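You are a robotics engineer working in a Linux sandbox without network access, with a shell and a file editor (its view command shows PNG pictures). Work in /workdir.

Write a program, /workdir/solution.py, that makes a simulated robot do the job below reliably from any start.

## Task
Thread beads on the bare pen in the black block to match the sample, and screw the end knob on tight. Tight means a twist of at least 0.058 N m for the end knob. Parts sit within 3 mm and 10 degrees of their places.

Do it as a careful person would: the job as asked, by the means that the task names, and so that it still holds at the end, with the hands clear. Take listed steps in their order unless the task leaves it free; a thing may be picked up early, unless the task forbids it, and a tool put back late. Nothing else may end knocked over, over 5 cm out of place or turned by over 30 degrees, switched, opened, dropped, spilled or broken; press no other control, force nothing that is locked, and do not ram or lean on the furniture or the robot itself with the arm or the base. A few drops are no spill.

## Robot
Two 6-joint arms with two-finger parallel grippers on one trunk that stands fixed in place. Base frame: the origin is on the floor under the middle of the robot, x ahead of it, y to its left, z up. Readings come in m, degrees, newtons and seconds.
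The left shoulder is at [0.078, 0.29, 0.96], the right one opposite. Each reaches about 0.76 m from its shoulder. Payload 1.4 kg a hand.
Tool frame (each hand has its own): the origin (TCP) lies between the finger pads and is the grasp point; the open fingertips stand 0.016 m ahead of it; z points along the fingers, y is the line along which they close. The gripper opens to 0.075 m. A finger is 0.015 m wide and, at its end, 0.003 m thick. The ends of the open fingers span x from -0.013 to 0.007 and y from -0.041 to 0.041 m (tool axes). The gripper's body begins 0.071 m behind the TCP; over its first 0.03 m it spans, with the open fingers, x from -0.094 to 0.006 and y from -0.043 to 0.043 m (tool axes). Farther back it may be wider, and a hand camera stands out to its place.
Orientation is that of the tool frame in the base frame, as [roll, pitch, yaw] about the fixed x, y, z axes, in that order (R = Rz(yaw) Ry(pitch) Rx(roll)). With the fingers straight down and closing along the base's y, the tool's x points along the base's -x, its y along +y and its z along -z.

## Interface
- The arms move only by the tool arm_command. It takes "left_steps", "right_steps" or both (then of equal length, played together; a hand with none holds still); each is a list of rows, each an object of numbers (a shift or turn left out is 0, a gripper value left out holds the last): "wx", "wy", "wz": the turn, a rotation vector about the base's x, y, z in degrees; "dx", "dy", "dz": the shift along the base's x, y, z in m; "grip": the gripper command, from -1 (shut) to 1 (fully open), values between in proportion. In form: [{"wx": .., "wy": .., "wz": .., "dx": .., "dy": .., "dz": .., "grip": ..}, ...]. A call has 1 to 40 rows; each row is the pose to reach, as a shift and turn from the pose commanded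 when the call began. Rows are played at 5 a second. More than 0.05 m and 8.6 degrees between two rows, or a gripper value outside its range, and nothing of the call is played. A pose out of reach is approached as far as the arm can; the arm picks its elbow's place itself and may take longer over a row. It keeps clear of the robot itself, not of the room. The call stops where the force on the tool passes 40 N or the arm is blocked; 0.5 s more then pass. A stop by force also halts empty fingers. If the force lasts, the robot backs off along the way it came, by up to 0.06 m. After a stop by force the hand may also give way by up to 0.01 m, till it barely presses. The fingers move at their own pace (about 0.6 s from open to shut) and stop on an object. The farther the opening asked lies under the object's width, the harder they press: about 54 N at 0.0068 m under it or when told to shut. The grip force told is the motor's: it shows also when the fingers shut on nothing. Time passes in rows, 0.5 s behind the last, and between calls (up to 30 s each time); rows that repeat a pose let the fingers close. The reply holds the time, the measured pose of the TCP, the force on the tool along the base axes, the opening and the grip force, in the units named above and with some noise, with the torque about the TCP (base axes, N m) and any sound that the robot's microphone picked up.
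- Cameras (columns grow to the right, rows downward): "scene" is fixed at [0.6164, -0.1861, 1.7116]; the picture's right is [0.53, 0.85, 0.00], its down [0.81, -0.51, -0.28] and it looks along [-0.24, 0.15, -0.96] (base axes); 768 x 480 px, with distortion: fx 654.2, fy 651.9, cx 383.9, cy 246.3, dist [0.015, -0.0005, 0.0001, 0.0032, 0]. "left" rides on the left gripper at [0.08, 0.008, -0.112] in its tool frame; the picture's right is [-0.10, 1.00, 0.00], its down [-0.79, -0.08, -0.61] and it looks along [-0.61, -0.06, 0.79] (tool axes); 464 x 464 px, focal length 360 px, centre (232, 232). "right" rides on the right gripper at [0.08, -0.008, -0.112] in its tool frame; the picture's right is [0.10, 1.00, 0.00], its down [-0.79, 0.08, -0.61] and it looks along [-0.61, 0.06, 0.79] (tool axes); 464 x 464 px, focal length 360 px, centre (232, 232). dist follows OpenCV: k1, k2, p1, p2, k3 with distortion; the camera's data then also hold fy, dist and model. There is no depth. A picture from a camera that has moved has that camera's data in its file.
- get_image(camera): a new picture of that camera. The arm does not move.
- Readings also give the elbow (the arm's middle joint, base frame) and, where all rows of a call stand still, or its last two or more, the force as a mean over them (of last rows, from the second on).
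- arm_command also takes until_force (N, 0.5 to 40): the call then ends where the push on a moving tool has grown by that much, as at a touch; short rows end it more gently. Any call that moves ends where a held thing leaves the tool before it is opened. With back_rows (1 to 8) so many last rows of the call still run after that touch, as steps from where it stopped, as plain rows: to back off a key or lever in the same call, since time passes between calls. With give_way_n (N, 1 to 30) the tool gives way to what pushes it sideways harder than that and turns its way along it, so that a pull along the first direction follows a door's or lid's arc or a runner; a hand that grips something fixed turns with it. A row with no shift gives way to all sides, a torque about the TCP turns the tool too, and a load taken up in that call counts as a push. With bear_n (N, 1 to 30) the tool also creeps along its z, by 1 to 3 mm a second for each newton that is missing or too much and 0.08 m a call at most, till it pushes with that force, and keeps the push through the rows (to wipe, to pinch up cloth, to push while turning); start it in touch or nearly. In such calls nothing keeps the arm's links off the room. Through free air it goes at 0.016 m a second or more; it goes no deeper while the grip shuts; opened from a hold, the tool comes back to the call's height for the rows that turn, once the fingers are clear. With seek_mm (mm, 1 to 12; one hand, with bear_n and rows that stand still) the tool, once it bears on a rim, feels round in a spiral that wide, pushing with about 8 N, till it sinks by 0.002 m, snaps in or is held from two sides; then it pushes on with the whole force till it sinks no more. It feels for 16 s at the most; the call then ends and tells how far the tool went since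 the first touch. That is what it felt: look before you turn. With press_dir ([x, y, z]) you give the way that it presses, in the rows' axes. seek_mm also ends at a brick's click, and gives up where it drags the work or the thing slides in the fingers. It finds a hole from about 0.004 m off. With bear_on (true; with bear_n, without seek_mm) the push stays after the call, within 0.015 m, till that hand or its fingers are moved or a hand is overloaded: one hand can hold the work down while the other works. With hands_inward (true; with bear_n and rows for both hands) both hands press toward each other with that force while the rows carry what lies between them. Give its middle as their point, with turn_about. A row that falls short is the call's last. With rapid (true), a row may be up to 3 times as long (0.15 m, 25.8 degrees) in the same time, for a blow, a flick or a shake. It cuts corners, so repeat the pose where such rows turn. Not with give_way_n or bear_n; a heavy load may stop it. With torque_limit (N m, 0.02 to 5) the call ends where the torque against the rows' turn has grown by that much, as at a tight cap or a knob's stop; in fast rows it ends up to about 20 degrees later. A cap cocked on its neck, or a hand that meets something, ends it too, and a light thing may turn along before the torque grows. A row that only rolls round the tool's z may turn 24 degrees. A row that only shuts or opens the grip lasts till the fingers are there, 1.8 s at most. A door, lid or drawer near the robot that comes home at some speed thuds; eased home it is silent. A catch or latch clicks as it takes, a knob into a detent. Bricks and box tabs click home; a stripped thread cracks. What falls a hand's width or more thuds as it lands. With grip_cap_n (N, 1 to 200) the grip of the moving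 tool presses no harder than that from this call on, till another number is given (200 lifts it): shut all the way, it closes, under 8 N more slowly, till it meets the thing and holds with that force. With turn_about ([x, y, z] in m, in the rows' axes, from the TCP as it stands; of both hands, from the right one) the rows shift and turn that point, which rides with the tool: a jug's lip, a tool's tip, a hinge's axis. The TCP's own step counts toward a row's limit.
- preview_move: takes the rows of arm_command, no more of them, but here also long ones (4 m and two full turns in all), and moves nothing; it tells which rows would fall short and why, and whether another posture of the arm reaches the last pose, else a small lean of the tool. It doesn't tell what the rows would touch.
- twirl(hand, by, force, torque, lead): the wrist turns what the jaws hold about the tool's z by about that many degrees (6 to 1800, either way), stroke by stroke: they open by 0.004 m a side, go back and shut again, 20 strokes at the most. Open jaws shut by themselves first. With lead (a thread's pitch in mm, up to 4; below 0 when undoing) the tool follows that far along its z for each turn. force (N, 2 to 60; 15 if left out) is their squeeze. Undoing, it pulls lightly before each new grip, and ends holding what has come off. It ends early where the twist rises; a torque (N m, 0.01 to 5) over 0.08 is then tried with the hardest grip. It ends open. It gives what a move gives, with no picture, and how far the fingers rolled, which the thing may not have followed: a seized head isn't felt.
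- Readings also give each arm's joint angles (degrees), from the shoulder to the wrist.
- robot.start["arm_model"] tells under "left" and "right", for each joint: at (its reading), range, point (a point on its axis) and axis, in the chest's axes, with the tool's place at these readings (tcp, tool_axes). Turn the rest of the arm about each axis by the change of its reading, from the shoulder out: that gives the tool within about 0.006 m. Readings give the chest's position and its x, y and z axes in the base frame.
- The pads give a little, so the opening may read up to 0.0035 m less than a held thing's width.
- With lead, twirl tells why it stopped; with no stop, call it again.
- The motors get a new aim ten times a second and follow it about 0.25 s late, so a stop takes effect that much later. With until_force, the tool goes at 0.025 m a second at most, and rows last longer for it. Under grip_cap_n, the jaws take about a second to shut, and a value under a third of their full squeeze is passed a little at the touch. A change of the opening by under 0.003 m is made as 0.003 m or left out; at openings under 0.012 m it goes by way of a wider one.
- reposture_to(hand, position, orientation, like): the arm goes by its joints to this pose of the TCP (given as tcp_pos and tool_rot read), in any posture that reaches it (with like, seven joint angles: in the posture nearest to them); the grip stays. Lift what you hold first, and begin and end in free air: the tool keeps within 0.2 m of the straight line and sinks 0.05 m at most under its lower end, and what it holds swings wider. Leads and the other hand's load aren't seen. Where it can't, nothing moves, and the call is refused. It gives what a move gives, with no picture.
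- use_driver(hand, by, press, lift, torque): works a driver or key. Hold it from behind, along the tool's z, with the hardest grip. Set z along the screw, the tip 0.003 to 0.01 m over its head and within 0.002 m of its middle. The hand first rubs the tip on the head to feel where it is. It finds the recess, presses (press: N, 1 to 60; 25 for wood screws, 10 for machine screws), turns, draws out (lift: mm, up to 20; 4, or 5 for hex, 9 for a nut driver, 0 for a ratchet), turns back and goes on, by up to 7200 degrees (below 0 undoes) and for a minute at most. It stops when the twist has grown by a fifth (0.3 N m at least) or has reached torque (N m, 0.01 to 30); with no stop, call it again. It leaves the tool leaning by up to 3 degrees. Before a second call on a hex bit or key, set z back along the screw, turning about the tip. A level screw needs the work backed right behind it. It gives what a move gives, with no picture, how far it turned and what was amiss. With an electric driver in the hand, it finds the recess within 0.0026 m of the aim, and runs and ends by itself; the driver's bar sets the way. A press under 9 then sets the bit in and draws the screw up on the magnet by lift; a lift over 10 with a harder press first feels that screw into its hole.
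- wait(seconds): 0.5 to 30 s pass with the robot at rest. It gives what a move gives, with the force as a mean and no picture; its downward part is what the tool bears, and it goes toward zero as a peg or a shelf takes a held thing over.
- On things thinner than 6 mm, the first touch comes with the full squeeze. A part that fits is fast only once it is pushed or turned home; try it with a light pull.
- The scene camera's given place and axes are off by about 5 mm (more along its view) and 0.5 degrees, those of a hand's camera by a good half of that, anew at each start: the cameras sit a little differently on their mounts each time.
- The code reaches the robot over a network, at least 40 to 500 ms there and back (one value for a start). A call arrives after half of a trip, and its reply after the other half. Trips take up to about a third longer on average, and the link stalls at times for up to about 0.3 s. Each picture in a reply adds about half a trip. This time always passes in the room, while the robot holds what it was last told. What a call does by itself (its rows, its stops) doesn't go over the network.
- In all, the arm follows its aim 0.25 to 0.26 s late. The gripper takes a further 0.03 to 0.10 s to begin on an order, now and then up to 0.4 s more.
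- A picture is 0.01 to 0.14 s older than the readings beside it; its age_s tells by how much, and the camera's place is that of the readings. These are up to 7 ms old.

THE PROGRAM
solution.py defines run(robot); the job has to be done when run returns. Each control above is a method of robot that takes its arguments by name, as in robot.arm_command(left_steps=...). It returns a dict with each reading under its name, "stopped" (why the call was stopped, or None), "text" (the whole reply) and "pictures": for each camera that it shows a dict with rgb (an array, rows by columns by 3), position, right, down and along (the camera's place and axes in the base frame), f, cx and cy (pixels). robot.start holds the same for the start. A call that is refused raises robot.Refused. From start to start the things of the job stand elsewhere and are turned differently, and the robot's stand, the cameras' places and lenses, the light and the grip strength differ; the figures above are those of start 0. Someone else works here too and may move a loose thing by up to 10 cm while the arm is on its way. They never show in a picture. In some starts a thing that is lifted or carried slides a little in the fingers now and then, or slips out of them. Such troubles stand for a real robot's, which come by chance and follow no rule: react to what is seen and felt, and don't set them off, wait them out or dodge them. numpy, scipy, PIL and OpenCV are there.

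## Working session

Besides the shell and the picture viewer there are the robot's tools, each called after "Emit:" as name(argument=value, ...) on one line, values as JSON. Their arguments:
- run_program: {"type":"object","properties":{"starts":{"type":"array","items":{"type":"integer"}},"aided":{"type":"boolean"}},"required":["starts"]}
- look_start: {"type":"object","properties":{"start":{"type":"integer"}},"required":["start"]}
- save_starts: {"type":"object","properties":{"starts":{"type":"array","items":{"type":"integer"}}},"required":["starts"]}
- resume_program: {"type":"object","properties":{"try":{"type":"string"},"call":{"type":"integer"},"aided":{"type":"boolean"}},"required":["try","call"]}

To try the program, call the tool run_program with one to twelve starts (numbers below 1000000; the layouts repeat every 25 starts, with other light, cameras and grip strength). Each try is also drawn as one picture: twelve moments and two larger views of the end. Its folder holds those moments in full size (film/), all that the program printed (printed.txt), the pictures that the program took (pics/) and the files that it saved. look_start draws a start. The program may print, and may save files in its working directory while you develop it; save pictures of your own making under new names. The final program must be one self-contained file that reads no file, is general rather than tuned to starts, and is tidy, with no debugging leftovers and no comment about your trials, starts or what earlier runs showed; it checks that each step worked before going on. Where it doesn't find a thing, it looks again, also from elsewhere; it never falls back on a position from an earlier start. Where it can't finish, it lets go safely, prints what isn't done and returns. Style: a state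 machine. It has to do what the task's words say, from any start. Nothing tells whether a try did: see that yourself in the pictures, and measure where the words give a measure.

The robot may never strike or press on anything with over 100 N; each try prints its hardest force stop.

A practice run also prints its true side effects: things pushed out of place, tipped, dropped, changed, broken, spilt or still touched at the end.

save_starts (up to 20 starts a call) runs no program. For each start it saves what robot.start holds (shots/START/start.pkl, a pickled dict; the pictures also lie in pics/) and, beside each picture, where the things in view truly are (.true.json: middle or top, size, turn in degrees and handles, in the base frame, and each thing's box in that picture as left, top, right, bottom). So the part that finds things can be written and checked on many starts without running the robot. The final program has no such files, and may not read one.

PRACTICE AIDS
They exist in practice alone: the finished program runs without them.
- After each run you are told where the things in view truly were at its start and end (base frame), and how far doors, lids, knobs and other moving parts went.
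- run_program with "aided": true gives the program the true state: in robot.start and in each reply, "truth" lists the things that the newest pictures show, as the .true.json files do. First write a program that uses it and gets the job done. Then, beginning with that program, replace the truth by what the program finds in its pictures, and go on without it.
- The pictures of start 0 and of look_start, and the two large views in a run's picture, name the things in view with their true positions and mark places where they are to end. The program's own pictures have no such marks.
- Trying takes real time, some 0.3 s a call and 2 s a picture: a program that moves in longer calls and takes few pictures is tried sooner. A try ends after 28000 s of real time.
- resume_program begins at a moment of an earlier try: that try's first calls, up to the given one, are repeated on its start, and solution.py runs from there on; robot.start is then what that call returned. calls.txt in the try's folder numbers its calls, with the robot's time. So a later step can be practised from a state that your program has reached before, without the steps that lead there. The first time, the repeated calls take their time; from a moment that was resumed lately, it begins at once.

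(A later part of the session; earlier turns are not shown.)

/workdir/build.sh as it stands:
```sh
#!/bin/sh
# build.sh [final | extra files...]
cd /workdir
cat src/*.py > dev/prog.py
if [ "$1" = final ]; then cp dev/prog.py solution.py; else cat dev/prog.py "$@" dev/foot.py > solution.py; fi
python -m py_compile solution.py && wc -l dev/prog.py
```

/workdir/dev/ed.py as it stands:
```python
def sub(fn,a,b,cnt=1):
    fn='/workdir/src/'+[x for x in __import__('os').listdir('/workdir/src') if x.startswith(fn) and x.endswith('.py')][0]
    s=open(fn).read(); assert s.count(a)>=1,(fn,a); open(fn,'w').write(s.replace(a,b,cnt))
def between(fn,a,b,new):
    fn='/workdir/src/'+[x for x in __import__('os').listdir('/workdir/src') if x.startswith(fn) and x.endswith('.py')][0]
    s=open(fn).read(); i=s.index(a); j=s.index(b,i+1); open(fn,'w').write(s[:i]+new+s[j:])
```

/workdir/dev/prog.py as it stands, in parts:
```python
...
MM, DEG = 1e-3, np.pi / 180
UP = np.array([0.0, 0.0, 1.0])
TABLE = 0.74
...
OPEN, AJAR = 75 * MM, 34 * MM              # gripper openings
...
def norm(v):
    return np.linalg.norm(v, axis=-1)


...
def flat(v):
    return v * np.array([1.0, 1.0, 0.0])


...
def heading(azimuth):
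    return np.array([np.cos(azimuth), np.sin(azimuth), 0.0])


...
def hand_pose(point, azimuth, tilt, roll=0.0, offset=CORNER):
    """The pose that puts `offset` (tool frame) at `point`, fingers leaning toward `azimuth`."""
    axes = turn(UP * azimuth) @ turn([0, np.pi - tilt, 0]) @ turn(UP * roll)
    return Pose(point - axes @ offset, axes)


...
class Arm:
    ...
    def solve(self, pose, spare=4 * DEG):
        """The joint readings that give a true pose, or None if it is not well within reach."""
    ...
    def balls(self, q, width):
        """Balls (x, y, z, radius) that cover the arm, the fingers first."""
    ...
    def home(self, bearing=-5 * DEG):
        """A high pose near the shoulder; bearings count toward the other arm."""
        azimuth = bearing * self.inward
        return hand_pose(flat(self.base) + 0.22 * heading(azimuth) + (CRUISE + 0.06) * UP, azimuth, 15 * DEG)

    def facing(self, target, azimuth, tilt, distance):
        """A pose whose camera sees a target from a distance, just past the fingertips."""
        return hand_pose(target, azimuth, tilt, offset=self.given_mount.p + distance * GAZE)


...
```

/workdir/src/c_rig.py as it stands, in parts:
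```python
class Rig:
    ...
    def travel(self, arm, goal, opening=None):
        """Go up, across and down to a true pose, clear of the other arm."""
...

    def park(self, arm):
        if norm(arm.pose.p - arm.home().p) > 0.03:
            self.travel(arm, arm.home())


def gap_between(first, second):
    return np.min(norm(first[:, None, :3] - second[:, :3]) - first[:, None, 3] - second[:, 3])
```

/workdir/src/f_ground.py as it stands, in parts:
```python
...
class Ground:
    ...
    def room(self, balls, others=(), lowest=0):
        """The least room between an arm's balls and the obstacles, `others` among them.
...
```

```bash
cd /workdir; cat src/e_calibrate.py src/f_ground.py
```

```text
# ---------------------------------------------------------------- calibration

def find_fingertips(arm, views):
    """Place the open fingertips, which stay dark in all of an arm's views, in its camera's frame."""
    zoom, reach = 4, 30
    brightest = np.max([view.colour[..., 2] for view in views], axis=0)
    span = np.array([0, OPEN / 2 + 1.6 * MM, 0])
    rays = []
    for tip in (CORNER - span, CORNER + span):
        seen = arm.given_mount.local(tip)
        grid = np.dstack(np.meshgrid(*[np.arange(-reach, reach, 1 / zoom)] * 2))
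        grid += views[0].focus * seen[:2] / seen[2] + views[0].centre
        patch = np.exp(sample(brightest, grid))
        dark = patch < np.mean(np.percentile(patch, [4, 70]))
        labels = cv2.connectedComponents(dark.astype(np.uint8))[1]
        finger = grid[labels == 1 + np.bincount(labels[-1], minlength=2)[1:].argmax()]
        if len(finger) < 100:
            raise Trouble(f"the {arm.name} camera does not show its fingertips")
        top = finger[:, 1].min()
        pixel = [finger[finger[:, 1] < top + 3, 0].mean(), top]
        rays.append(np.r_[(pixel - views[0].centre) / views[0].focus, 1])
    depths = np.linalg.lstsq(np.c_[-rays[0], rays[1]], 2 * span @ arm.given_mount.R, rcond=None)[0]
    arm.tips = depths @ rays / 2


def adjust(arms, points, slack, sightings, noise):
    """Fit the arms' errors and the points to sightings (view, point's number, pixel).

    The points stay within about `slack` (x, y, z each) of where they are given.
    """
    views = {view for view, _, _ in sightings}
    count = len(Arm.SPREAD)
    expected = np.r_[np.tile(Arm.EXPECTED, len(arms)), points.ravel()]
    weights = np.r_[np.tile(Arm.SPREAD, len(arms)), slack.ravel()] ** -2.0
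    state = np.r_[np.concatenate([arm.errors for arm in arms]), points.ravel()]
    first = count * len(arms)
    for _ in range(6):
        normal, pull = np.diag(weights), weights * (expected - state)
        twists = {view: view.arm.twists(view) for view in views}
        for view, number, pixel in sightings:
            own, place = count * arms.index(view.arm) + np.arange(count), first + 3 * number + np.arange(3)
            point = state[place]
            seen = view.camera.local(point)
            slope = view.focus / seen[2] * np.c_[np.eye(2), -seen[:2] / seen[2]] @ view.camera.R.T
            rows = np.c_[slope @ np.c_[-np.eye(3), skew(point - view.camera.p)] @ twists[view], slope]
            miss = pixel - view.project(point)
            weight = 1 / (noise ** 2 + miss @ miss / 4)
            columns = np.r_[own, place]
            normal[np.ix_(columns, columns)] += weight * rows.T @ rows
            pull[columns] += weight * rows.T @ miss
        state = state + np.linalg.solve(normal, pull)
        for arm, errors in zip(arms, state[:first].reshape(-1, count)):
            arm.errors = errors.copy()
        for view in views:
            view.place()
    return state[first:].reshape(-1, 3)


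def calibrate(arms, views):
    """Fit the arms to the sightings of beads, matching them ever more strictly."""
    for gate, noise in ((45, 8), (15, 2), (7, 0.8), (4, 0.5)):
        things = [thing for kind in BEADS if gate < 10 or kind.name not in ("gold", "white")
                  for thing in gather(views, kind, gate)[:2 if kind.name == "gold" else 1]]
        if len(things) < 3:
            raise Trouble("too few beads in view to calibrate the arms")
        wood = np.array([np.median([s.wood for s in thing.sightings]) for thing in things])
        places = [meet(thing.sightings, thing.kind.levels[int(share > 0.4)]) for thing, share in zip(things, wood)]
        slack = np.c_[np.full((len(things), 2), 0.1), np.where(abs(wood - 0.4) < 0.25, 6, 0.4) * MM]
        seen = [(s.view, number, s.pixel) for number, thing in enumerate(things) for s in thing.sightings]
        adjust(arms, np.array(places), slack, seen, noise)
        for view in views:
            view.place()


# ---------------------------------------------------------------- obstacles

class Ground:
    """What stands on the table: the columns that no view saw through to its green."""

    CELL, ORIGIN, SIZE = 4 * MM, np.array([-0.2, -0.9]), (300, 450)
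    BEAM = np.array([0.165, 0.45, 0.865])                     # the corner of the robot's shoulder beam
    LEVELS = np.array([2, 18, 36, 56, 90, 130, 175]) * MM    # heights that are tested
    TOPS = np.r_[15 * MM, LEVELS[2:], 0.3, np.inf]            # of what is left there; then the walls

    def __init__(self):
        self.cells = np.dstack(np.indices(self.SIZE)) * self.CELL + self.ORIGIN
        self.distances = None

    def carve(self, views, arms):
        free = np.zeros((len(self.LEVELS), *self.SIZE), bool)
        for view in views:
            for level, height in zip(free, self.LEVELS):
                points = np.dstack([self.cells, np.full(self.SIZE, TABLE + height)])
                level |= sample(view.table, view.project(points)) > 0.9
        top = cv2.morphologyEx(free[0].astype(np.uint8), cv2.MORPH_OPEN, np.ones((7, 7)))
        _, labels, stats, _ = cv2.connectedComponentsWithStats(top)
        corners = np.argwhere(labels == 1 + stats[1:, 4].argmax())
        stand = np.vstack([(arm.base[:2] + 0.13 * heading(a)[:2] - self.ORIGIN) / self.CELL
                           for arm in arms for a in np.arange(8) * np.pi / 4])
        self.top, self.room_mask = self.hull(corners), self.hull(np.vstack([corners, stand]))
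        self.solid = ~np.logical_or.accumulate(free) & cv2.erode(self.top, np.ones((7, 7))).astype(bool)

    def clip(self, place, radius, level):
        """Forget what stands round a place from a level up; balls stand for it instead."""
        self.solid[level:, norm(self.cells - place[:2]) < radius] = False

    def hull(self, cells):
        outline = cv2.convexHull(np.int32(cells[:, ::-1]))
        return cv2.fillConvexPoly(np.zeros(self.SIZE, np.uint8), outline, 1)

    def measure(self):
        layers = [*(~self.solid).astype(np.uint8), self.room_mask]
        self.distances = np.array([cv2.distanceTransform(layer, cv2.DIST_L2, 5) for layer in layers]) * self.CELL

    def room(self, balls, others=(), lowest=0):
        """The least room between an arm's balls and the obstacles, `others` among them.

        The fingers may reach below level `lowest`.
        """
        hand, body = balls[:HAND], balls[FINGERS:]
        least = np.min(norm(np.maximum(np.c_[hand[:, 0], abs(hand[:, 1]), hand[:, 2]] - self.BEAM, 0)) - hand[:, 3])
        least = min(least, np.min(body[:, 2] - body[:, 3]) - TABLE)
        if self.distances is None:
            return least
        i, j = np.clip(np.rint((balls[:, :2] - self.ORIGIN) / self.CELL), 0, np.subtract(self.SIZE, 1)).astype(int).T
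        above = np.maximum(balls[:, 2] - TABLE - self.TOPS[:, None], 0)
        room = np.hypot(self.distances[:, i, j], above) - balls[:, 3]
        room[-1, HAND + 4:] = np.inf
        room[:lowest, :FINGERS] = np.inf
        return min(least, room.min(), gap_between(balls, np.array(others)) if len(others) else np.inf)
```

```bash
cd /workdir; sed -n 1,270p src/g_job.py
```

```text
# ---------------------------------------------------------------- the job

# Survey views: ahead of and beside the work's middle (m), the hand's swing and tilt (degrees).
SIGHTS = [(-0.06, -0.22, 0, 10), (0.08, -0.22, 30, 20), (0.18, -0.08, 15, 12), (-0.10, -0.05, -20, 5),
          (0.06, 0, 25, 30), (0.19, 0.03, -10, 12), (-0.02, 0, 0, 18), (0.08, 0.18, -35, 20),
          (-0.08, 0.16, 10, 10), (0.01, 0.08, -45, 25)]
Grasp = namedtuple("Grasp", "arm azimuth tilt")
Threading = namedtuple("Threading", "cost azimuth watch")


def strain(q):
    """A cost that grows as the arm stretches, which makes it less precise."""
    return max(0, 65 - q[2] / DEG) / 10


def tower(place):
    return [np.r_[place[:2], height, 13 * MM] for height in np.arange(COLLAR - 25 * MM, TIP + 5 * MM, 10 * MM)]


def grip_point(kind, tilt):
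    """Where a part's middle lies in the tool frame when the fingertips reach round its foot."""
    height = max(1.6 * MM, 0.32 * kind.half)
    return hand_pose(np.array([-1.2 * MM, 0, height - kind.half]), 0, tilt).local(np.zeros(3))


class Job:
    """The state machine: each state is a method that returns the next one."""

    TRIES = 5

    def __init__(self, robot):
        self.rig = Rig(robot)
        self.arms, self.ground = self.rig.arms, self.rig.ground
        self.views, self.things = [], []
        self.middle = self.pen = self.tip = self.sample = None
        self.order, self.done = [], 0
        self.thing = self.grasp = self.held = None
        self.tight = False
        self.failures, self.searches = Counter(), 0

    def run(self):
        state = self.survey
        while state:
            try:
                state = state()
            except (Trouble, self.rig.robot.Refused) as trouble:
                print(f"{state.__name__}: {trouble}")
                self.failures[state.__name__, self.done] += 1
                spent = self.failures[state.__name__, self.done] >= self.TRIES
                state = self.finish if spent else self.recover

    @property
    def kind(self):
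        return self.order[self.done]

    @property
    def seat(self):
        """The height of the top of what is threaded."""
        return COLLAR + sum(2 * kind.half for kind in self.order[:self.done])

    def rest(self, number):
        """Where the middle of a part belongs."""
        tops = np.cumsum([2 * kind.half for kind in self.order])
        return flat(self.pen) + (COLLAR + tops[number] - self.order[number].half) * UP

    @property
    def foot(self):
        """The point about which the pen leans in its socket."""
        return flat(self.pen) + (TABLE + 6 * MM) * UP

    # ------------------------------------------------------------ looking around

    def survey(self):
        """Look over the table from many poses, calibrate the arms and find everything."""
        self.views = []
        for arm in self.arms:
            self.rig.anchor(arm)
            arm.fit_camera(self.rig.picture(arm))
            for bearing in (50, 25, -5):
                self.rig.travel(arm, arm.home(bearing * DEG), OPEN)
                self.views.append(self.rig.look(arm))
        self.ground.carve(self.views, self.arms)
        self.ground.solid[:] = False
        self.ground.measure()
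        beads = [found[0].place for kind in BEADS[1:]
                 if (found := gather(self.views, kind, 45, least=2))]
        if not beads:
            raise Trouble("no beads in view")
        self.middle = flat(np.mean(beads, axis=0)) + TABLE * UP
        self.views += self.look_around(self.middle, SIGHTS)
        for arm in self.arms:
            find_fingertips(arm, [view for view in self.views if view.arm is arm])
        for view in self.views:
            view.place()
        calibrate(self.arms, self.views)
        self.update_things(self.views)
        return self.read_sample

    def look_around(self, middle, sights):
        ahead, views = unit(flat(middle)), []
        for arm in self.arms:
            for far, beside, swing, tilt in sights:
                target = middle + far * ahead + beside * arm.inward * np.cross(UP, ahead)
                pose = self.overview(arm, target, swing * DEG * arm.inward, tilt * DEG)
                if pose is not None:
                    self.rig.travel(arm, pose, OPEN)
                    views.append(self.rig.look(arm))
            self.rig.park(arm)
        return views

    def overview(self, arm, target, swing, tilt):
        """A high pose that looks at a target, as near to the given swing and tilt as there is room."""
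        changes = sorted(product(range(-75, 76, 15), range(0, 41, 5)), key=lambda c: abs(c[0]) + 3 * c[1])
        for more_swing, more_tilt in np.radians(changes):
            angles = arm.bearing(target) + swing + more_swing, tilt + more_tilt
            near = arm.facing(target, *angles, 0)
            pose = arm.facing(target, *angles, (near.at(CORNER)[2] - CRUISE - 0.02) / (near.R @ GAZE)[2])
            q = arm.solve(pose)
            if (q is not None and arm.distance(pose.p) > 0.19 and self.rig.gap(arm, q, OPEN) > 0.05
                    and self.ground.room(arm.balls(q, OPEN), self.rig.towers) > 0.04):
                return pose
        return None

    def update_things(self, views):
        """Take the pen, the sample, the loose parts and the obstacles from new views."""
        things = take_stock(views)
        for barrel in [thing for thing in things if thing.kind is BARREL][1::-1]:
            top = np.array([flat(barrel.place) + 22 * MM * heading(a) + (TABLE + BLOCK[2]) * UP for a in range(6)])
            colour = np.median([sample(s.view.colour, s.view.project(top)[None]) for s in barrel.sightings], axis=(0, 1, 2))
            if WOOD.likeness(colour) > 0.5:
                self.sample = barrel.place
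            elif colour[2] < -0.6:
                self.pen, self.tip = barrel.place, flat(barrel.place) + TIP * UP
        if self.pen is None or self.sample is None:
            raise Trouble("the bare pen or the sample is not in view")
        fresh = [thing for thing in things if thing.kind in PARTS and norm(thing.place - self.pen) < 0.45]
        self.things = fresh + [old for old in self.things if seen_empty(views, old.place) == 0
                               and all(norm(old.place - new.place) > 0.02 for new in fresh)]
        self.rig.towers = tower(self.pen) + tower(self.sample)
        self.ground.carve(self.views, self.arms)
        for place in (self.pen, self.sample):
            self.ground.clip(place, 0.1, 3)
        for thing in self.things:
            self.ground.clip(thing.place, thing.kind.radius + 9 * MM, int(thing.raised))
        self.ground.measure()

    def side_views(self, place, count):
        """Close views of a pen from different sides."""
        target, views = flat(place) + (COLLAR + 30 * MM) * UP, []
        for arm in sorted(self.arms, key=lambda each: each.distance(place)):
            self.rig.park(self.rig.other(arm))
            for distance, swing in product((0.22, 0.3, 0.38), np.radians([0, 30, -30, 60, -60])):
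                azimuth = arm.bearing(place) + swing
                pose = arm.facing(target, azimuth, 45 * DEG, distance)
                q = arm.solve(pose)
                if (len(views) < count and q is not None and self.rig.gap(arm, q, OPEN) > 0.03
                        and self.ground.room(arm.balls(q, OPEN), self.rig.towers) > 0.015
                        and self.in_sight(pose.times(arm.mount()).p, target)
                        and all(abs(wrap(azimuth - azimuth_of(place - view.camera.p))) > 20 * DEG for view in views)):
                    self.rig.travel(arm, pose, OPEN)
                    views.append(self.rig.look(arm))
            self.rig.park(arm)
        if not views:
            raise Trouble("no pose gives a side view")
        return views

    def in_sight(self, eye, target):
        """Whether the other pen stands neither before nor behind the one that is looked at."""
        side = unit(np.cross(UP, target - eye))
        return max(abs(side @ (place - eye)) for place in (self.pen, self.sample)) > 0.035

    def read_sample(self):
        stack = read_stack(self.side_views(self.sample, 2 + self.failures["read_sample", 0]), self.sample)
        if min(score for _, score in stack) < 0.3:
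            raise Trouble("the sample's beads are not clear")
        self.order = [kind for kind, _ in stack] + [KNOB]
        print("sample:", ", ".join(kind.name for kind in self.order))
        return self.choose

    def search(self):
        """Look over the table again, each time from other poses."""
        self.searches += 1
        wider = 1 + 0.15 * self.failures["choose", self.done]
        sights = np.array(SIGHTS[self.searches % 2::2]) * [wider, wider, 1, 1]
        sights += np.random.default_rng(self.searches).uniform(-1, 1, sights.shape) * [0.03, 0.03, 15, 3]
        views = self.look_around(flat(self.pen) * 0.9 + TABLE * UP, sights)
        self.views = self.views[-30:] + views
        self.update_things(views)
        return self.inspect

    def seated(self, view, number):
        """How far from its nominal place a view shows a threaded bead, or None if it is not there."""
        kind, rest = self.order[number], self.rest(number)
        place = view.on_plane(trace(view, kind, rest, view.pixels(8 * MM, rest)).pixel, rest)
        note("  seated", view.id, kind.name, (place - rest) * 1e3, "%.2f" % match([view], kind, place))
        return place - rest if match([view], kind, place) > 0.3 and abs(place - rest)[2] < 5 * MM else None

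    def inspect(self):
        """Count the beads that sit on the pen and go on from there."""
        views, beads = self.side_views(self.pen, 2), 0
        while beads < len(self.order) - 1 and all(self.seated(view, beads) is not None for view in views):
            beads += 1
        if self.done < len(self.order):
            self.done = beads
            return self.choose
        if beads < len(self.order) - 1:
            raise Trouble(f"the {self.order[beads].name} bead does not show under the knob")
        return self.finish if self.tight else self.screw

    # ------------------------------------------------------------ picking

    def choose(self):
        """Choose the next part, the arm and the hand's direction."""
        plans = [(*plan, thing) for thing in self.things if thing.kind is self.kind for plan in self.grasps(thing)]
        ways = {key: self.threading(*key) for key in {(grasp.arm, grasp.tilt) for _, grasp, _ in plans}}

        def total(plan):
            way = ways[plan[1].arm, plan[1].tilt]
            return plan[0] + (way.cost if way else 20)

        for _, self.grasp, self.thing in sorted(plans, key=total):
            arm, azimuth, tilt = self.grasp
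            climb = self.rig.climb(arm, hand_pose(self.thing.place, azimuth, tilt, offset=grip_point(self.kind, tilt)))
            if all(self.ground.room(arm.balls(q, AJAR), self.rig.towers) > 0 for q in climb[2:]):
                break
        else:
            raise Trouble(f"no {self.kind.name} is in view and within reach")
        note("  chose", self.thing.place * 1e3, self.grasp.arm.name, (self.grasp.azimuth - self.grasp.arm.bearing(self.thing.place)) / DEG, self.grasp.tilt / DEG)
        return self.pick

    def grasps(self, thing):
        """The ways to take a part, each with its cost."""
        others = self.rig.towers + [np.r_[other.place, other.kind.radius] for other in self.things if other is not thing]
        for arm, tilt, swing in product(self.arms, range(20, 56, 5), range(-110, 111, 10)):
            azimuth = arm.bearing(thing.place) + swing * DEG
            pose = hand_pose(thing.place, azimuth, tilt * DEG, offset=grip_point(thing.kind, tilt * DEG))
            q = arm.solve(pose)
            room = -1 if q is None else self.ground.room(arm.balls(q, AJAR), others, int(thing.raised))
            if room > 0:
                cost = abs(tilt - 36) / 8 + abs(swing) / 40 + strain(q) / 2 + 0.5 * max(0, 10 - room / MM)
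                yield cost, Grasp(arm, azimuth, tilt * DEG)

    def pick(self):
        """Close in on the part under the hand's camera, take it and lift it."""
        arm, azimuth, tilt = self.grasp
        thing, offset = self.thing, grip_point(self.kind, self.grasp.tilt)
        self.rig.park(self.rig.other(arm))
        self.rig.travel(arm, hand_pose(thing.place + 55 * MM * UP, azimuth, tilt, offset=offset), AJAR)
        level, sightings = thing.place[2], []
        for height, reach in ((2 * self.kind.half, 15 * MM), (0, 6 * MM), (0, 4 * MM), (0, 4 * MM)):
            sighting = self.sight(self.rig.look(arm), thing, reach)
            if sighting is None:
                self.things.remove(thing)
                raise Trouble(f"the {self.kind.name} is no longer where it was")
            sightings.append(sighting)
            place = meet(sightings, level, 1.2 * MM)
            ray, eye = sighting.view.ray(sighting.pixel), sighting.view.camera.p
            thing.place = eye + ray * (ray @ (place - eye))
            miss = thing.place - arm.pose.at(offset)
            note("  sight", sighting.view.id, thing.place * 1e3, miss * 1e3)
            if norm(miss) < 2 * MM and abs(miss[2]) < 1.2 * MM:
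                break
            self.rig.land(arm, offset, thing.place + height * UP, *([4 * MM] * 2 if height else [1.3 * MM, 0.9 * MM]))
        if norm(thing.place - arm.pose.at(offset)) > 3.5 * MM:
            raise Trouble("the fingers do not get to the part")
        self.rig.grip(arm, 0)
        self.things.remove(thing)
        self.held = arm.pose.local(thing.place) * [1, 0, 1]
        self.check_hold()
        self.rig.rise(arm)
```

```bash
cd /workdir; sed -n 270,520p src/g_job.py; cat dev/off.py dev/ed.py dev/x_base.py
```

```text
        self.rig.rise(arm)
        return self.align if self.threading(arm, tilt) else self.set_down

    def sight(self, view, thing, reach):
        """A part's sighting in a close view, if it still stands within reach of its place."""
        fit = trace(view, thing.kind, thing.place, view.pixels(reach, thing.place))
        fit = trace(view, thing.kind, view.at_height(fit.pixel, thing.place[2]), 3)
        if fit.share < 0.25 or match([view], thing.kind, view.at_height(fit.pixel, thing.place[2])) < 0.25:
            return None
        return Sighting(view, thing.kind, fit.pixel, fit.share, None, None)

    def holding(self):
        return -1 * MM < 2 * self.kind.radius - self.grasp.arm.width < 4 * MM

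    def check_hold(self):
        if not self.holding():
            raise Trouble(f"the fingers do not hold the {self.kind.name}")

    # ------------------------------------------------------------ threading

    def over_pen(self, arm, azimuth, tilt, height, offset):
        """The joints that hold a part on the pen's axis at a height, if there is room for the arm."""
        q = arm.solve(hand_pose(flat(self.pen) + height * UP, azimuth, tilt, offset=offset))
        if q is None or self.ground.room(arm.balls(q, AJAR), tower(self.sample)) < 12 * MM:
            return None
        return q

    def threading(self, arm, tilt):
        """The hand's azimuth over the pen and a pose from which the other hand can watch."""
        offset, ways = grip_point(self.kind, tilt), []
        for swing in range(-30, 71, 10):
            azimuth = arm.bearing(self.pen) + swing * DEG * arm.inward
            path = [self.over_pen(arm, azimuth, tilt, height, offset) for height in (TIP + 0.04, TIP + 0.01, self.seat)]
            if all(q is not None for q in path):
                ways.append((abs(swing - 22) / 40 + strain(path[1]), azimuth, path))
        for cost, azimuth, path in sorted(ways, key=lambda way: way[0]):
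            watch = self.watch_pose(arm, path, TIP - 30 * MM, azimuth - np.radians([130, 140, 120]) * arm.inward)
            if watch is not None:
                return Threading(cost, azimuth, watch)
        return None

    def watch_pose(self, worker, path, height, azimuths):
        """A pose from which the other hand sees the pen and stays clear of the worker's path."""
        arm, target = self.rig.other(worker), flat(self.pen) + height * UP
        busy = np.vstack([worker.balls(q, AJAR) for q in path])
        for distance, tilt, azimuth in product((0.25, 0.29, 0.33, 0.38, 0.44), np.radians([40, 33]), azimuths):
            pose = arm.facing(target, azimuth, tilt, distance)
            q = arm.solve(pose)
            if (q is not None and gap_between(arm.balls(q, OPEN), busy) > 0.03
                    and self.ground.room(arm.balls(q, OPEN), self.rig.towers) > 0.015
                    and self.in_sight(pose.times(arm.mount()).p, target)):
                return pose
        return None

    def measure(self):
        """Where the held part has to go to meet the rod's tip, as both cameras see it."""
        arm = self.grasp.arm
        part, sides, offsets, heights = arm.pose.at(self.held), [], [], []
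        bounds = [1, arm.width / 2 + 0.2 * MM, 1]
        points = np.clip(self.kind.points @ arm.pose.R, np.negative(bounds), bounds) @ arm.pose.R.T
        for view in (self.rig.look(arm), self.rig.look(self.rig.other(arm))):
            fit = trace(view, self.kind, part, view.pixels(5 * MM, part), points if view.arm is arm else None)
            shift, side = view.on_plane(fit.pixel, part) - part, view.across(self.tip)
            bead = self.seated(view, self.done - 1) if TIP - self.seat < 20 * MM else None
            guess, reach = (0, 9 * MM) if bead is None else (bead @ side, 2 * MM)
            rod, clear = find_rod(view, self.foot, self.tip + guess * side, self.seat + 2 * MM, reach)
            note("  ", view.id, "part", 1e3 * shift, "%.2f" % fit.share, "rod %.1f %.3f" % ((guess + rod) * 1e3, clear))
            if fit.share < 0.2 or (clear < 0.01 and bead is None):
                raise Trouble(f"the {view.arm.name} camera does not show the {self.kind.name} over the rod")
            sides.append(side[:2])
            offsets.append(guess + rod * (clear > 0.01) - shift @ side)
            heights.append(0 if bead is None else bead[2] - shift[2])
        return self.tip + np.r_[np.linalg.solve(sides, offsets), self.kind.half + heights[0]]

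    def align(self):
        """Carry the part over the rod and set it on the tip."""
        arm, _, tilt = self.grasp
        _, azimuth, watch = self.threading(arm, tilt)
        target = self.tip + self.kind.half * UP
        self.rig.travel(arm, hand_pose(target + 25 * MM * UP, azimuth, tilt, offset=self.held))
        self.rig.travel(self.rig.other(arm), watch, OPEN)
        retry = self.failures["align", self.done]
        trial = (retry + 1) // 2 * (-1) ** retry * MM * heading(azimuth)
        for tolerance in [3 * MM] + [0.4 * MM] * 5:
            self.check_hold()
            fall = arm.fall(self.held)
            self.rig.land(arm, self.held, target + 7 * MM * fall / fall[2], tolerance, 2.5 * MM)
            target = self.measure() + trial
            miss = norm(target - arm.crossing(self.held, target[2]))
            note("  miss %.2f" % (miss * 1e3), (target - self.tip) * 1e3)
            if miss < 0.6 * MM:
                break
        else:
            raise Trouble("the part does not line up with the rod")
        depth, least = (7 * MM, 2.5 * MM) if self.kind is KNOB else (12 * MM, 5 * MM)
        self.rig.sink(arm, self.held, target[2] - depth)
        off = arm.pose.at(self.held) - self.measure()
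        note("  sunk", (arm.pose.at(self.held) - target) * 1e3, off * 1e3)
        if -off[2] < least or norm(off[:2]) > 3 * MM:
            raise Trouble(f"the {self.kind.name} did not go onto the rod")
        return self.lower

    def lower(self):
        """Take the part down the rod, which stands the pen upright, and let go."""
        arm = self.grasp.arm
        start, place = arm.pose, arm.pose.at(self.held)
        height = min(place[2], self.rest(self.done)[2] + 3 * MM)
        end = flat(place + (self.foot - place) * (place[2] - height) / (place[2] - self.foot[2])) + height * UP
        if self.kind is KNOB:
            end = flat(self.pen) + (place[2] - 2 * MM) * UP
        self.held = None
        self.rig.follow(arm, self.rig.line(arm, start, start.moved(end - place)))
        self.let_go(arm)
        return self.confirm

    def let_go(self, arm):
        self.rig.grip(arm, max(AJAR, arm.width))
        self.held = None
        self.rig.rise(arm)

    def confirm(self):
        if self.kind is not KNOB and self.seated(self.rig.look(self.rig.other(self.grasp.arm)), self.done) is None:
            raise Trouble(f"the {self.kind.name} bead is not on the pen")
        print(f"{self.kind.name} is on the rod")
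        self.done += 1
        return self.choose if self.done < len(self.order) else self.screw

    # ------------------------------------------------------------ screwing

    def arc(self, arm, tilt, azimuths, height):
        """The joints that take the fingertips round the pen's axis; None where there is no room."""
        return [self.over_pen(arm, azimuth, tilt, height, grip_point(KNOB, tilt)) for azimuth in azimuths]

    def stroke_plan(self):
        """The arm, tilt and azimuths of the widest clockwise stroke, and a pose to watch it from."""
        plans = []
        for arm, tilt in product(self.arms, np.radians([40, 35, 45, 30, 50])):
            azimuths = arm.bearing(self.pen) - np.radians(np.arange(-60, 61, 5))
            free = [q is not None for q in self.arc(arm, tilt, azimuths, TIP + 10 * MM)]
            for first, count in product(range(len(azimuths)), (15, 13, 11, 9, 7)):
                if sum(free[first:first + count]) == count:
                    cost = -count + abs(first + count // 2 - 12) / 3 + abs(tilt / DEG - 40) / 5 + 5 * arm.distance(self.pen)
                    plans.append((cost, arm, tilt, azimuths[first:first + count]))
        for _, arm, tilt, azimuths in sorted(plans, key=lambda plan: plan[0]):
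            path = self.arc(arm, tilt, azimuths[::2], TIP)
            if all(q is not None for q in path):
                around = self.rig.other(arm).bearing(self.pen) + np.radians([0, -20, 20, -40, 40, -60]) * arm.inward
                watch = self.watch_pose(arm, path, COLLAR, around)
                if watch is not None:
                    return arm, tilt, azimuths, watch
        raise Trouble("there is no room to turn the knob")

    def screw(self):
        """Turn the knob stroke by stroke until it drags the block along.

        Most of a stroke is made with a light grip that slips on the seated knob; only its last
        degrees are made with the full grip. The block resists with well over the twist asked for.
        """
        for each in self.arms:
            self.rig.park(each)
        arm, tilt, azimuths, watch = self.stroke_plan()
        note("  stroke", arm.name, tilt / DEG, (azimuths[[0, -1]] - arm.bearing(self.pen)) / DEG)
        watcher, offset = self.rig.other(arm), grip_point(KNOB, tilt)
        knob = flat(self.pen) + (self.rest(-1)[2] + 0.5 * MM) * UP
        self.rig.travel(watcher, watch, OPEN)
        self.rig.travel(arm, hand_pose(knob + 20 * MM * UP, azimuths[0], tilt, offset=offset), AJAR)
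        bead = self.seated(self.rig.look(arm), len(self.order) - 2)
        if bead is None:
            raise Trouble("the pen is not where it was")
        knob[2] += bead[2]
        start = block_turn(self.rig.look(watcher), self.pen, np.arange(0, 90, 1) * DEG)[0]

        def swing(angles, lift):
            return [self.rig.joints(arm, hand_pose(knob + lift * UP, azimuth, tilt, offset=offset)) for azimuth in angles]

        for stroke in range(int(10 * 2 * np.pi / np.ptp(azimuths))):
            self.rig.follow(arm, swing(azimuths[::-1] if stroke else azimuths[:1], 6 * MM))
            self.rig.land(arm, offset, knob, 2 * MM, 1.5 * MM)
            self.rig.grip(arm, 0, 14)
            note("  grip", (arm.pose.at(offset) - knob) * 1e3, arm.width * 1e3, DEV['calls'][-1][2][arm.name + '_grasp_force'])
            if not 11 * MM < arm.width < 16 * MM:
                self.done -= arm.width < 8 * MM
                raise Trouble("the fingers do not hold the knob")
            self.rig.follow(arm, swing(azimuths[1:-3], -3 * MM))
            self.rig.grip(arm, 0)
            self.rig.follow(arm, swing(azimuths[-3:], -3 * MM))
            note("  end ", (arm.pose.at(offset) - knob) * 1e3, arm.width * 1e3)
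            self.rig.grip(arm, AJAR)
            angle, score = block_turn(self.rig.look(watcher), self.pen, start + np.arange(-25, 8, 1) * DEG)
            note("stroke", stroke, "block %.1f %.2f" % ((angle - start) / DEG, score))
            if start - angle > 3.5 * DEG:
                self.tight = True
                self.rig.rise(arm)
                return self.inspect
        raise Trouble("the knob does not get tight")

    # ------------------------------------------------------------ troubles and the end

    def set_down(self):
        """Stand the held part on a free spot from which an arm can thread it."""
        arm, _, tilt = self.grasp
        others = [np.r_[other.place, 0.025] for other in self.things] + self.rig.towers
        for distance, swing in product((0.13, 0.17, 0.21, 0.25), np.radians([0, 20, -20, 40, -40, 60, -60])):
            place = flat(self.pen) - distance * heading(azimuth_of(self.pen) + swing) + self.kind.levels[0] * UP
            pose = hand_pose(place, arm.bearing(place), tilt, offset=self.held)
            q = arm.solve(pose)
            if q is not None and self.ground.room(arm.balls(q, OPEN), others) > 0.01:
                self.rig.park(self.rig.other(arm))
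                self.rig.travel(arm, pose.moved(5 * MM * UP))
                self.rig.sink(arm, self.held, place[2] - 2 * MM)
                self.things.append(Thing(self.kind, flat(arm.pose.at(self.held)) + place[2] * UP))
                self.let_go(arm)
                return self.choose
        raise Trouble("there is no free spot on the table")

    def recover(self):
        """Get the hands clear, then try again or look at how things stand."""
        holder = self.grasp.arm if self.held is not None and self.holding() else None
        for arm in self.arms:
            if arm is holder:
                self.rig.rise(arm)
            else:
                self.rig.grip(arm, max(AJAR, arm.width))
                self.rig.rise(arm)
            self.rig.anchor(arm)
        if holder:
            return self.set_down if self.failures["align", self.done] % 3 == 0 else self.align
        self.held = None
        return self.search if self.order else self.survey

    def finish(self):
        """Put down what is still held, clear the hands and tell how far the job got."""
        for step in [self.put_back] + [lambda arm=arm: self.let_go(arm) for arm in self.arms] + \
                [lambda arm=arm: self.rig.park(arm) for arm in self.arms]:
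            try:
                step()
            except (Trouble, self.rig.robot.Refused) as trouble:
                print(f"finish: {trouble}")
        left = [kind.name for kind in self.order[self.done:]] if self.order else ["everything"]
        print("done: the beads match the sample and the knob is tight" if self.tight and not left
              else "not done: " + ", ".join(left + ["tightening"]))

    def put_back(self):
        if self.held is not None and self.holding():
            self.set_down()


def run(robot):
    Job(robot).run()
import sys,glob,pickle,time; sys.path.insert(0,'/workdir/dev')
from prog import *
import prog
from common import sheet,crop,lab
np.set_printoptions(precision=2,suppress=True,linewidth=220)
def dev(run):
    g=sorted(glob.glob(f'/workdir/runs/{run}*/dev.pkl')); return pickle.load(open(g[0],'rb'))
def pic(v):
    p=dict(v['picture']); p['rgb']=cv2.imdecode(p['rgb'],1); return p
def arms_of(D): return {n:Arm(n,D['start']) for n in('left','right')}
def view_of(D,i,arms,cal=True):
    v=D['views'][i]; a=arms[v['arm']]; a.q=v['q']; a.sense=v['sense']; a.width=v['width']
    if cal: a.errors=v['errors'].copy(); a.tips=v['tips'].copy(); a.table_colour=v['table']
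    V=View(a,pic(v)); V.id=i; V.truth=v['truth']; V.tag=v['tag']; return V
def things(D,n=None):
    T={}
    for t in [D['start'].get('truth',[])]+[v['truth'] or [] for v in D['views'][:n]]:
        for x in t: T[x['name'],tuple(x['centre'])]=x
    return list(T.values())
def half(im): return cv2.resize(im,None,fx=.5,fy=.5,interpolation=cv2.INTER_AREA)
STARTS=(100,101,103,108,110,112,117,119,120)
def calibrated(s):
    C=pickle.load(open('/workdir/dev/cal21.pkl','rb'))[s]; D=dev('021_start%d'%s); A=arms_of(D)
    for n,a in A.items(): a.errors,a.tips=C[n]
    return D,A,[view_of(D,i,A,0) for i in range(len(D['views']))]
def sub(fn,a,b,cnt=1):
    fn='/workdir/src/'+[x for x in __import__('os').listdir('/workdir/src') if x.startswith(fn) and x.endswith('.py')][0]
    s=open(fn).read(); assert s.count(a)>=1,(fn,a); open(fn,'w').write(s.replace(a,b,cnt))
def between(fn,a,b,new):
    fn='/workdir/src/'+[x for x in __import__('os').listdir('/workdir/src') if x.startswith(fn) and x.endswith('.py')][0]
    s=open(fn).read(); i=s.index(a); j=s.index(b,i+1); open(fn,'w').write(s[:i]+new+s[j:])

import pickle,glob
def revive(robot,run,call):
    D=pickle.load(open(glob.glob(f'/workdir/runs/{run}*/dev.pkl')[0],'rb'))
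    class R0: start=D['start']
    job=Job.__new__(Job); rig=Rig.__new__(Rig); rig.robot=robot; rig.arms=[Arm(n,D['start']) for n in('left','right')]; rig.ground=Ground(); rig.towers=[]
    for arm in rig.arms:
        c=arm.chain(arm.aim)[2]
        for fn,k,r in D['calls'][:call]:
            if fn=='arm_command':
                arm.update(r)
                if arm.name+'_steps' in k:
                    w=k[arm.name+'_steps'][-1]; c=Pose(c.p+[w['dx'],w['dy'],w['dz']],turn(np.radians([w['wx'],w['wy'],w['wz']]))@c.R)
        arm.aim=arm.joints(c)
        v=[v for v in D['views'] if v['arm']==arm.name and v['call']<=call][-1]
        arm.errors,arm.tips,arm.table_colour=v['errors'],v['tips'],v['table']
    return D,rig
```

```bash
cd /workdir; cp -r src dev/src_028; cat > dev/e1.py <<'EOF'
from ed import *
# --- parking high
sub('b','''    def facing(self, target''','''    def perch(self, bearing):
        """A pose so high that the other arm can work under it."""
        azimuth = bearing * self.inward
        return hand_pose(flat(self.base) + 0.38 * heading(azimuth) + (TABLE + 0.56) * UP, azimuth, 70 * DEG)

    def facing(self, target''')
between('c','    def park(self, arm):','def gap_between','''    def parking(self, arm):
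        """The pose in which an arm waits, clear of the walls."""
        perches = (arm.perch(bearing) for bearing in np.radians([-10, 0, 10, 20]))
        return next((pose for pose in perches if self.ground.room(arm.balls(arm.solve(pose), OPEN)) > 0.04), arm.home())

    def park(self, arm):
        pose = self.parking(arm)
        if norm(arm.pose.p - pose.p) > 0.03:
            self.travel(arm, pose)


''')
sub('g','hand_pose(np.array([-1.2 * MM, 0,','hand_pose(np.array([-2.2 * MM, 0,')
EOF
cd dev; python e1.py; cd ..; sed -i 's/^def note(\*a): .*/NOTES = open("notes.txt", "w")\ndef note(*a): print(len(DEV["calls"]), *a, file=NOTES, flush=True)\n_print = print\ndef print(*a, **k):\n    _print(*a, **k)\n    if "file" not in k: _print(len(DEV["calls"]), "##", *a, file=NOTES, flush=True)/' dev/foot.py; ./build.sh; cat dev/lay.py | head -30; python dev/lay.py 2>&1 | head -40
```

```text
1361 dev/prog.py
import sys; sys.path.insert(0,'dev')
from common import *
import os
for s in list(range(25))+[25,26,27,28,33,35,36,37,42,45,48,62,67,70,1012,1017,1020]:
    T=alltruth(s); N={}
    for t in T: N.setdefault(t['name'].split()[0]+('b' if t['name'].startswith('pen') else ''),[]).append(t)
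    pen=(N.get('bare') or N.get('penb') or [None])[0]
    if pen is None: print(s,'no pen'); continue
    c=np.array(pen['centre'][:2]); yaw=(N.get('pin') or [pen])[0]['yaw']+90
    a=np.radians(yaw); R=np.array([[np.cos(a),-np.sin(a)],[np.sin(a),np.cos(a)]])
    d=lambda p:'%2.0f/%2.0f'%(100*np.hypot(p[0]-.06,p[1]-.3),100*np.hypot(p[0]-.06,p[1]+.3))
    rel=lambda p:'(%3.0f,%3.0f)'%tuple(100*R.T@(np.array(p[:2])-c))
    out='%4d y%3.0f pen%s %s'%(s,yaw,np.round(c,2),d(c))
    out+=' S'+(rel(N['sample'][0]['centre']) if 'sample' in N else '?')
    for k in('gold','purple','white','pink','teal','end'):
        for t in N.get(k,[]): out+=' '+k[:2]+rel(t['centre'])+('*' if t['foot_top_z'][0]>0.745 else '')
    far=max([min(np.hypot(t['centre'][0]-.06,t['centre'][1]-.3),np.hypot(t['centre'][0]-.06,t['centre'][1]+.3)) for k in('gold','purple','white','pink','teal','end') for t in N.get(k,[])])
    print(out.replace(' ,',',').replace('( ','(').replace('( ','(').replace(', ',',').replace(', ',','),'far %.2f'%far)
   0 y  0 pen[0.51 0.01] 54/55 S(-2,22) go(-10,-1) go(15,10) pu(-16,9) wh(-12,22) pi(-18,-21) te(-12,4) en(-16,-9) far 0.63
   1 y  0 pen[ 0.51 -0.04] 56/52 S(12,22) go(-16,7) go(-10,-19) pu(-17,-9) wh(-13,-2) pi(9,1) te(-6,6) en(17,0) far 0.67
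   2 y  0 pen[ 0.46 -0.04] 53/48 S(10,23) go(-19,4) go(14,-6) pu(-18,10) wh(-12,-8) pi(-17,-18) te(-9,-3) en(-3,8) far 0.58
   3 y 45 pen[0.53 0.12] 50/63 S(12,20) go(-14,-22) go(-14,-8) pu(6,5) wh(-18,-5) pi(-10,3) te(-15,2) en(-7,-6) far 0.55
   4 y  0 pen[0.46 0.06] 47/54 S(15,17) go(-10,-26) go(-6,8) pu(-17,5) wh(-18,-2) pi(-8,1) te(-4,24) en(10,-10) far 0.56
   5 y  0 pen[0.46 0.06] 47/54 S(-5,26) go(-15,20) go(-8,-4) pu(-12,0) wh(10,-8) pi(-22,-10) te(6,-6) en(2,-20) far 0.57
   6 y  0 pen[0.51 0.06] 51/58 S(1,22) go(-8,5) go(3,-8) pu(-17,7) wh(-15,1) pi(-10,-20) te(-20,-17) en(-16,-7) far 0.56
   7 y  0 pen[ 0.51 -0.04] 56/52 S(8,24) go(14,1) go(-11,8) pu(-7,-2) wh(-14,21) pi(3,-22) te(-16,-1) en(-19,-8) far 0.65
   8 y-45 pen[ 0.44 -0.28] 70/38 S? go(-9,-6) go(-20,16) pu(-4,-7) wh(-15,-10) pi(-17,2) te(-7,-27) en(-18,-3) far 0.44
   9 y  0 pen[0.56 0.06] 56/62 S(-4,26) go(-1,-24) go(-6,-0) pu(-11,7) wh(-17,-20) pi(10,-2) te(-19,8) en(-10,2) far 0.66
  10 y  0 pen[0.56 0.01] 58/59 S(4,24) go(17,-5) go(10,-1) pu(-18,6) wh(-8,3) pi(-9,-3) te(-19,-9) en(-15,-7) far 0.72
  11 y  0 pen[0.56 0.01] 58/59 S? go(12,-7) go(-9,-7) pu(-20,-15) wh(-17,-8) pi(12,5) en(-12,4) far 0.67
  12 y-45 pen[ 0.44 -0.28] 70/38 S? go(-9,-22) go(-9,23) pu(-12,-7) wh(3,-15)* pi(9,-0) te(-6,-7) en(-13,1) far 0.53
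  13 y  0 pen[ 0.51 -0.04] 56/52 S(13,16) go(7,3) go(-5,8) pu(-13,-3) wh(-8,1) pi(11,-7) te(-12,6) en(-18,-2) far 0.59
  14 y  0 pen[0.46 0.01] 49/51 S(14,20) go(-5,7) go(-16,-10) pu(-13,2) wh(15,0) pi(-12,-7) te(-9,5) en(0,-8) far 0.62
  15 y-45 pen[ 0.44 -0.28] 70/38 S? go(-7,-23) go(9,-4) pu(8,7) wh(-15,-4) pi(-8,-2) te(-1,-7) en(-12,22) far 0.52
  16 y-45 pen[ 0.44 -0.28] 70/38 S? go(5,-19) go(-7,24) pu(-18,11) wh(-18,-7) pi(9,4) te(9,-4) en(-12,3) far 0.55
  17 y -3 pen[0.56 0.06] 56/62 S? go(-7,7) go(8,-0) pu(6,8) wh(-11,1) pi(-10,21) te(-3,-16) en(-6,-25) far 0.63
  18 y  0 pen[0.46 0.01] 49/51 S(1,25) go(-21,5) go(-10,-8) pu(-15,26) wh(-14,-3) pi(-8,20) te(-13,1) en(-20,-5) far 0.39
  19 y  0 pen[0.41 0.06] 43/50 S(7,24) go(12,1) go(0,-18) pu(18,5) wh(-10,-6) pi(11,5) te(-2,-7) en(-5,23) far 0.57
  20 y-17 pen[0.46 0.06] 47/54 S(-10,21) go(1,-14)* go(-7,-3) pu(-17,-6) wh(-3,-9) pi(-14,-15) te(-6,-25) en(6,5) far 0.52
  21 y  0 pen[ 0.41 -0.04] 49/44 S(13,23) go(-12,2) go(-16,-18) pu(-15,-5) wh(9,-2) pi(-8,2) te(-2,-7) en(-12,-1) far 0.50
  22 y  0 pen[0.46 0.01] 49/51 S(7,23) go(-14,-6) go(-14,-1) pu(-13,-22) wh(17,-3) pi(-1,7) te(15,-21) en(-19,-20) far 0.63
  23 y  0 pen[0.56 0.11] 54/65 S? go(-9,5) go(2,-7) pu(-1,10) wh(-13,-20) pi(-13,1) te(-6,24) en(14,-15) far 0.70
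  24 y-45 pen[ 0.44 -0.28] 70/38 S? go(-19,8) go(-14,3) pu(-4,-7) wh(10,-14) pi(-20,-10) te(-18,-2) en(-9,3) far 0.38
  25 y  0 pen[0.51 0.01] 54/55 S(-2,22) go(-10,-1) go(15,10) pu(-16,9) wh(-12,22) pi(-18,-21) te(-12,4) en(-16,-9) far 0.63
  26 y  0 pen[ 0.51 -0.04] 56/52 S? go(-16,7) go(-10,-19) pu(-17,-9) wh(-13,-2) pi(9,1) te(-6,6) en(17,0) far 0.67
  27 y  0 pen[ 0.46 -0.04] 53/48 S(10,23) go(-19,4) go(14,-6) pu(-18,10) wh(-12,-8) pi(-17,-18) te(-9,-3) en(-3,8) far 0.58
  28 y 45 pen[0.53 0.12] 50/63 S(12,20) go(-14,-22) go(-14,-8) pu(6,5) wh(-18,-5) pi(-10,3) te(-15,2) en(-7,-6) far 0.55
  33 y-45 pen[ 0.44 -0.28] 70/38 S? go(-9,-6) go(-20,16) pu(-4,-7) wh(-15,-10) pi(-17,2) te(-7,-27) en(-18,-3) far 0.44
  35 y  0 pen[0.56 0.01] 58/59 S? go(17,-5) go(10,-1) pu(-18,6) wh(-8,3) pi(-9,-3) te(-19,-9) en(-15,-7) far 0.72
  36 y  0 pen[0.56 0.01] 58/59 S? go(12,-7) go(-9,-7) pu(-20,-15) wh(-17,-8) pi(12,5) te(-7,-26) en(-12,4) far 0.67
  37 y-45 pen[ 0.44 -0.28] 70/38 S? go(-9,-22) go(-9,23) pu(-12,-7) wh(3,-15)* pi(9,-0) te(-6,-7) en(-13,1) far 0.53
  42 y  0 pen[0.56 0.06] 56/62 S? go(-7,7) go(8,-1) pu(6,7) wh(-11,2) pi(-9,21) te(-4,-16) en(-7,-25) far 0.63
  45 y-17 pen[0.46 0.06] 47/54 S(-10,21) go(1,-14)* go(-7,-3) pu(-17,-6) wh(-3,-9) pi(-14,-15) te(-6,-25) en(6,5) far 0.52
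  48 y  0 pen[0.56 0.11] 54/65 S? go(-9,5) go(2,-7) pu(-1,10) wh(-13,-20) pi(-13,1) te(-6,24) en(14,-15) far 0.70
  62 y-45 pen[ 0.44 -0.28] 70/38 S? go(-9,-22) go(-9,23) pu(-12,-7) wh(3,-15)* pi(9,-0) te(-6,-7) en(-13,1) far 0.53
  67 y -3 pen[0.56 0.06] 56/62 S? go(-7,7) go(8,-0) pu(6,8) wh(-11,1) pi(-10,21) te(-3,-16) en(-6,-25) far 0.63
  70 y  0 pen[0.46 0.06] 47/54 S(-3,23) go(-3,-14)* go(-7,-1) pu(-18,-1) wh(-6,-8) pi(-18,-11) te(-13,-22) en(7,3) far 0.52
1012 y-45 pen[ 0.44 -0.28] 70/38 S? go(-9,-22) go(-9,23) pu(-12,-7) wh(3,-15)* pi(9,-0) te(-6,-7) en(-13,1) far 0.53
```

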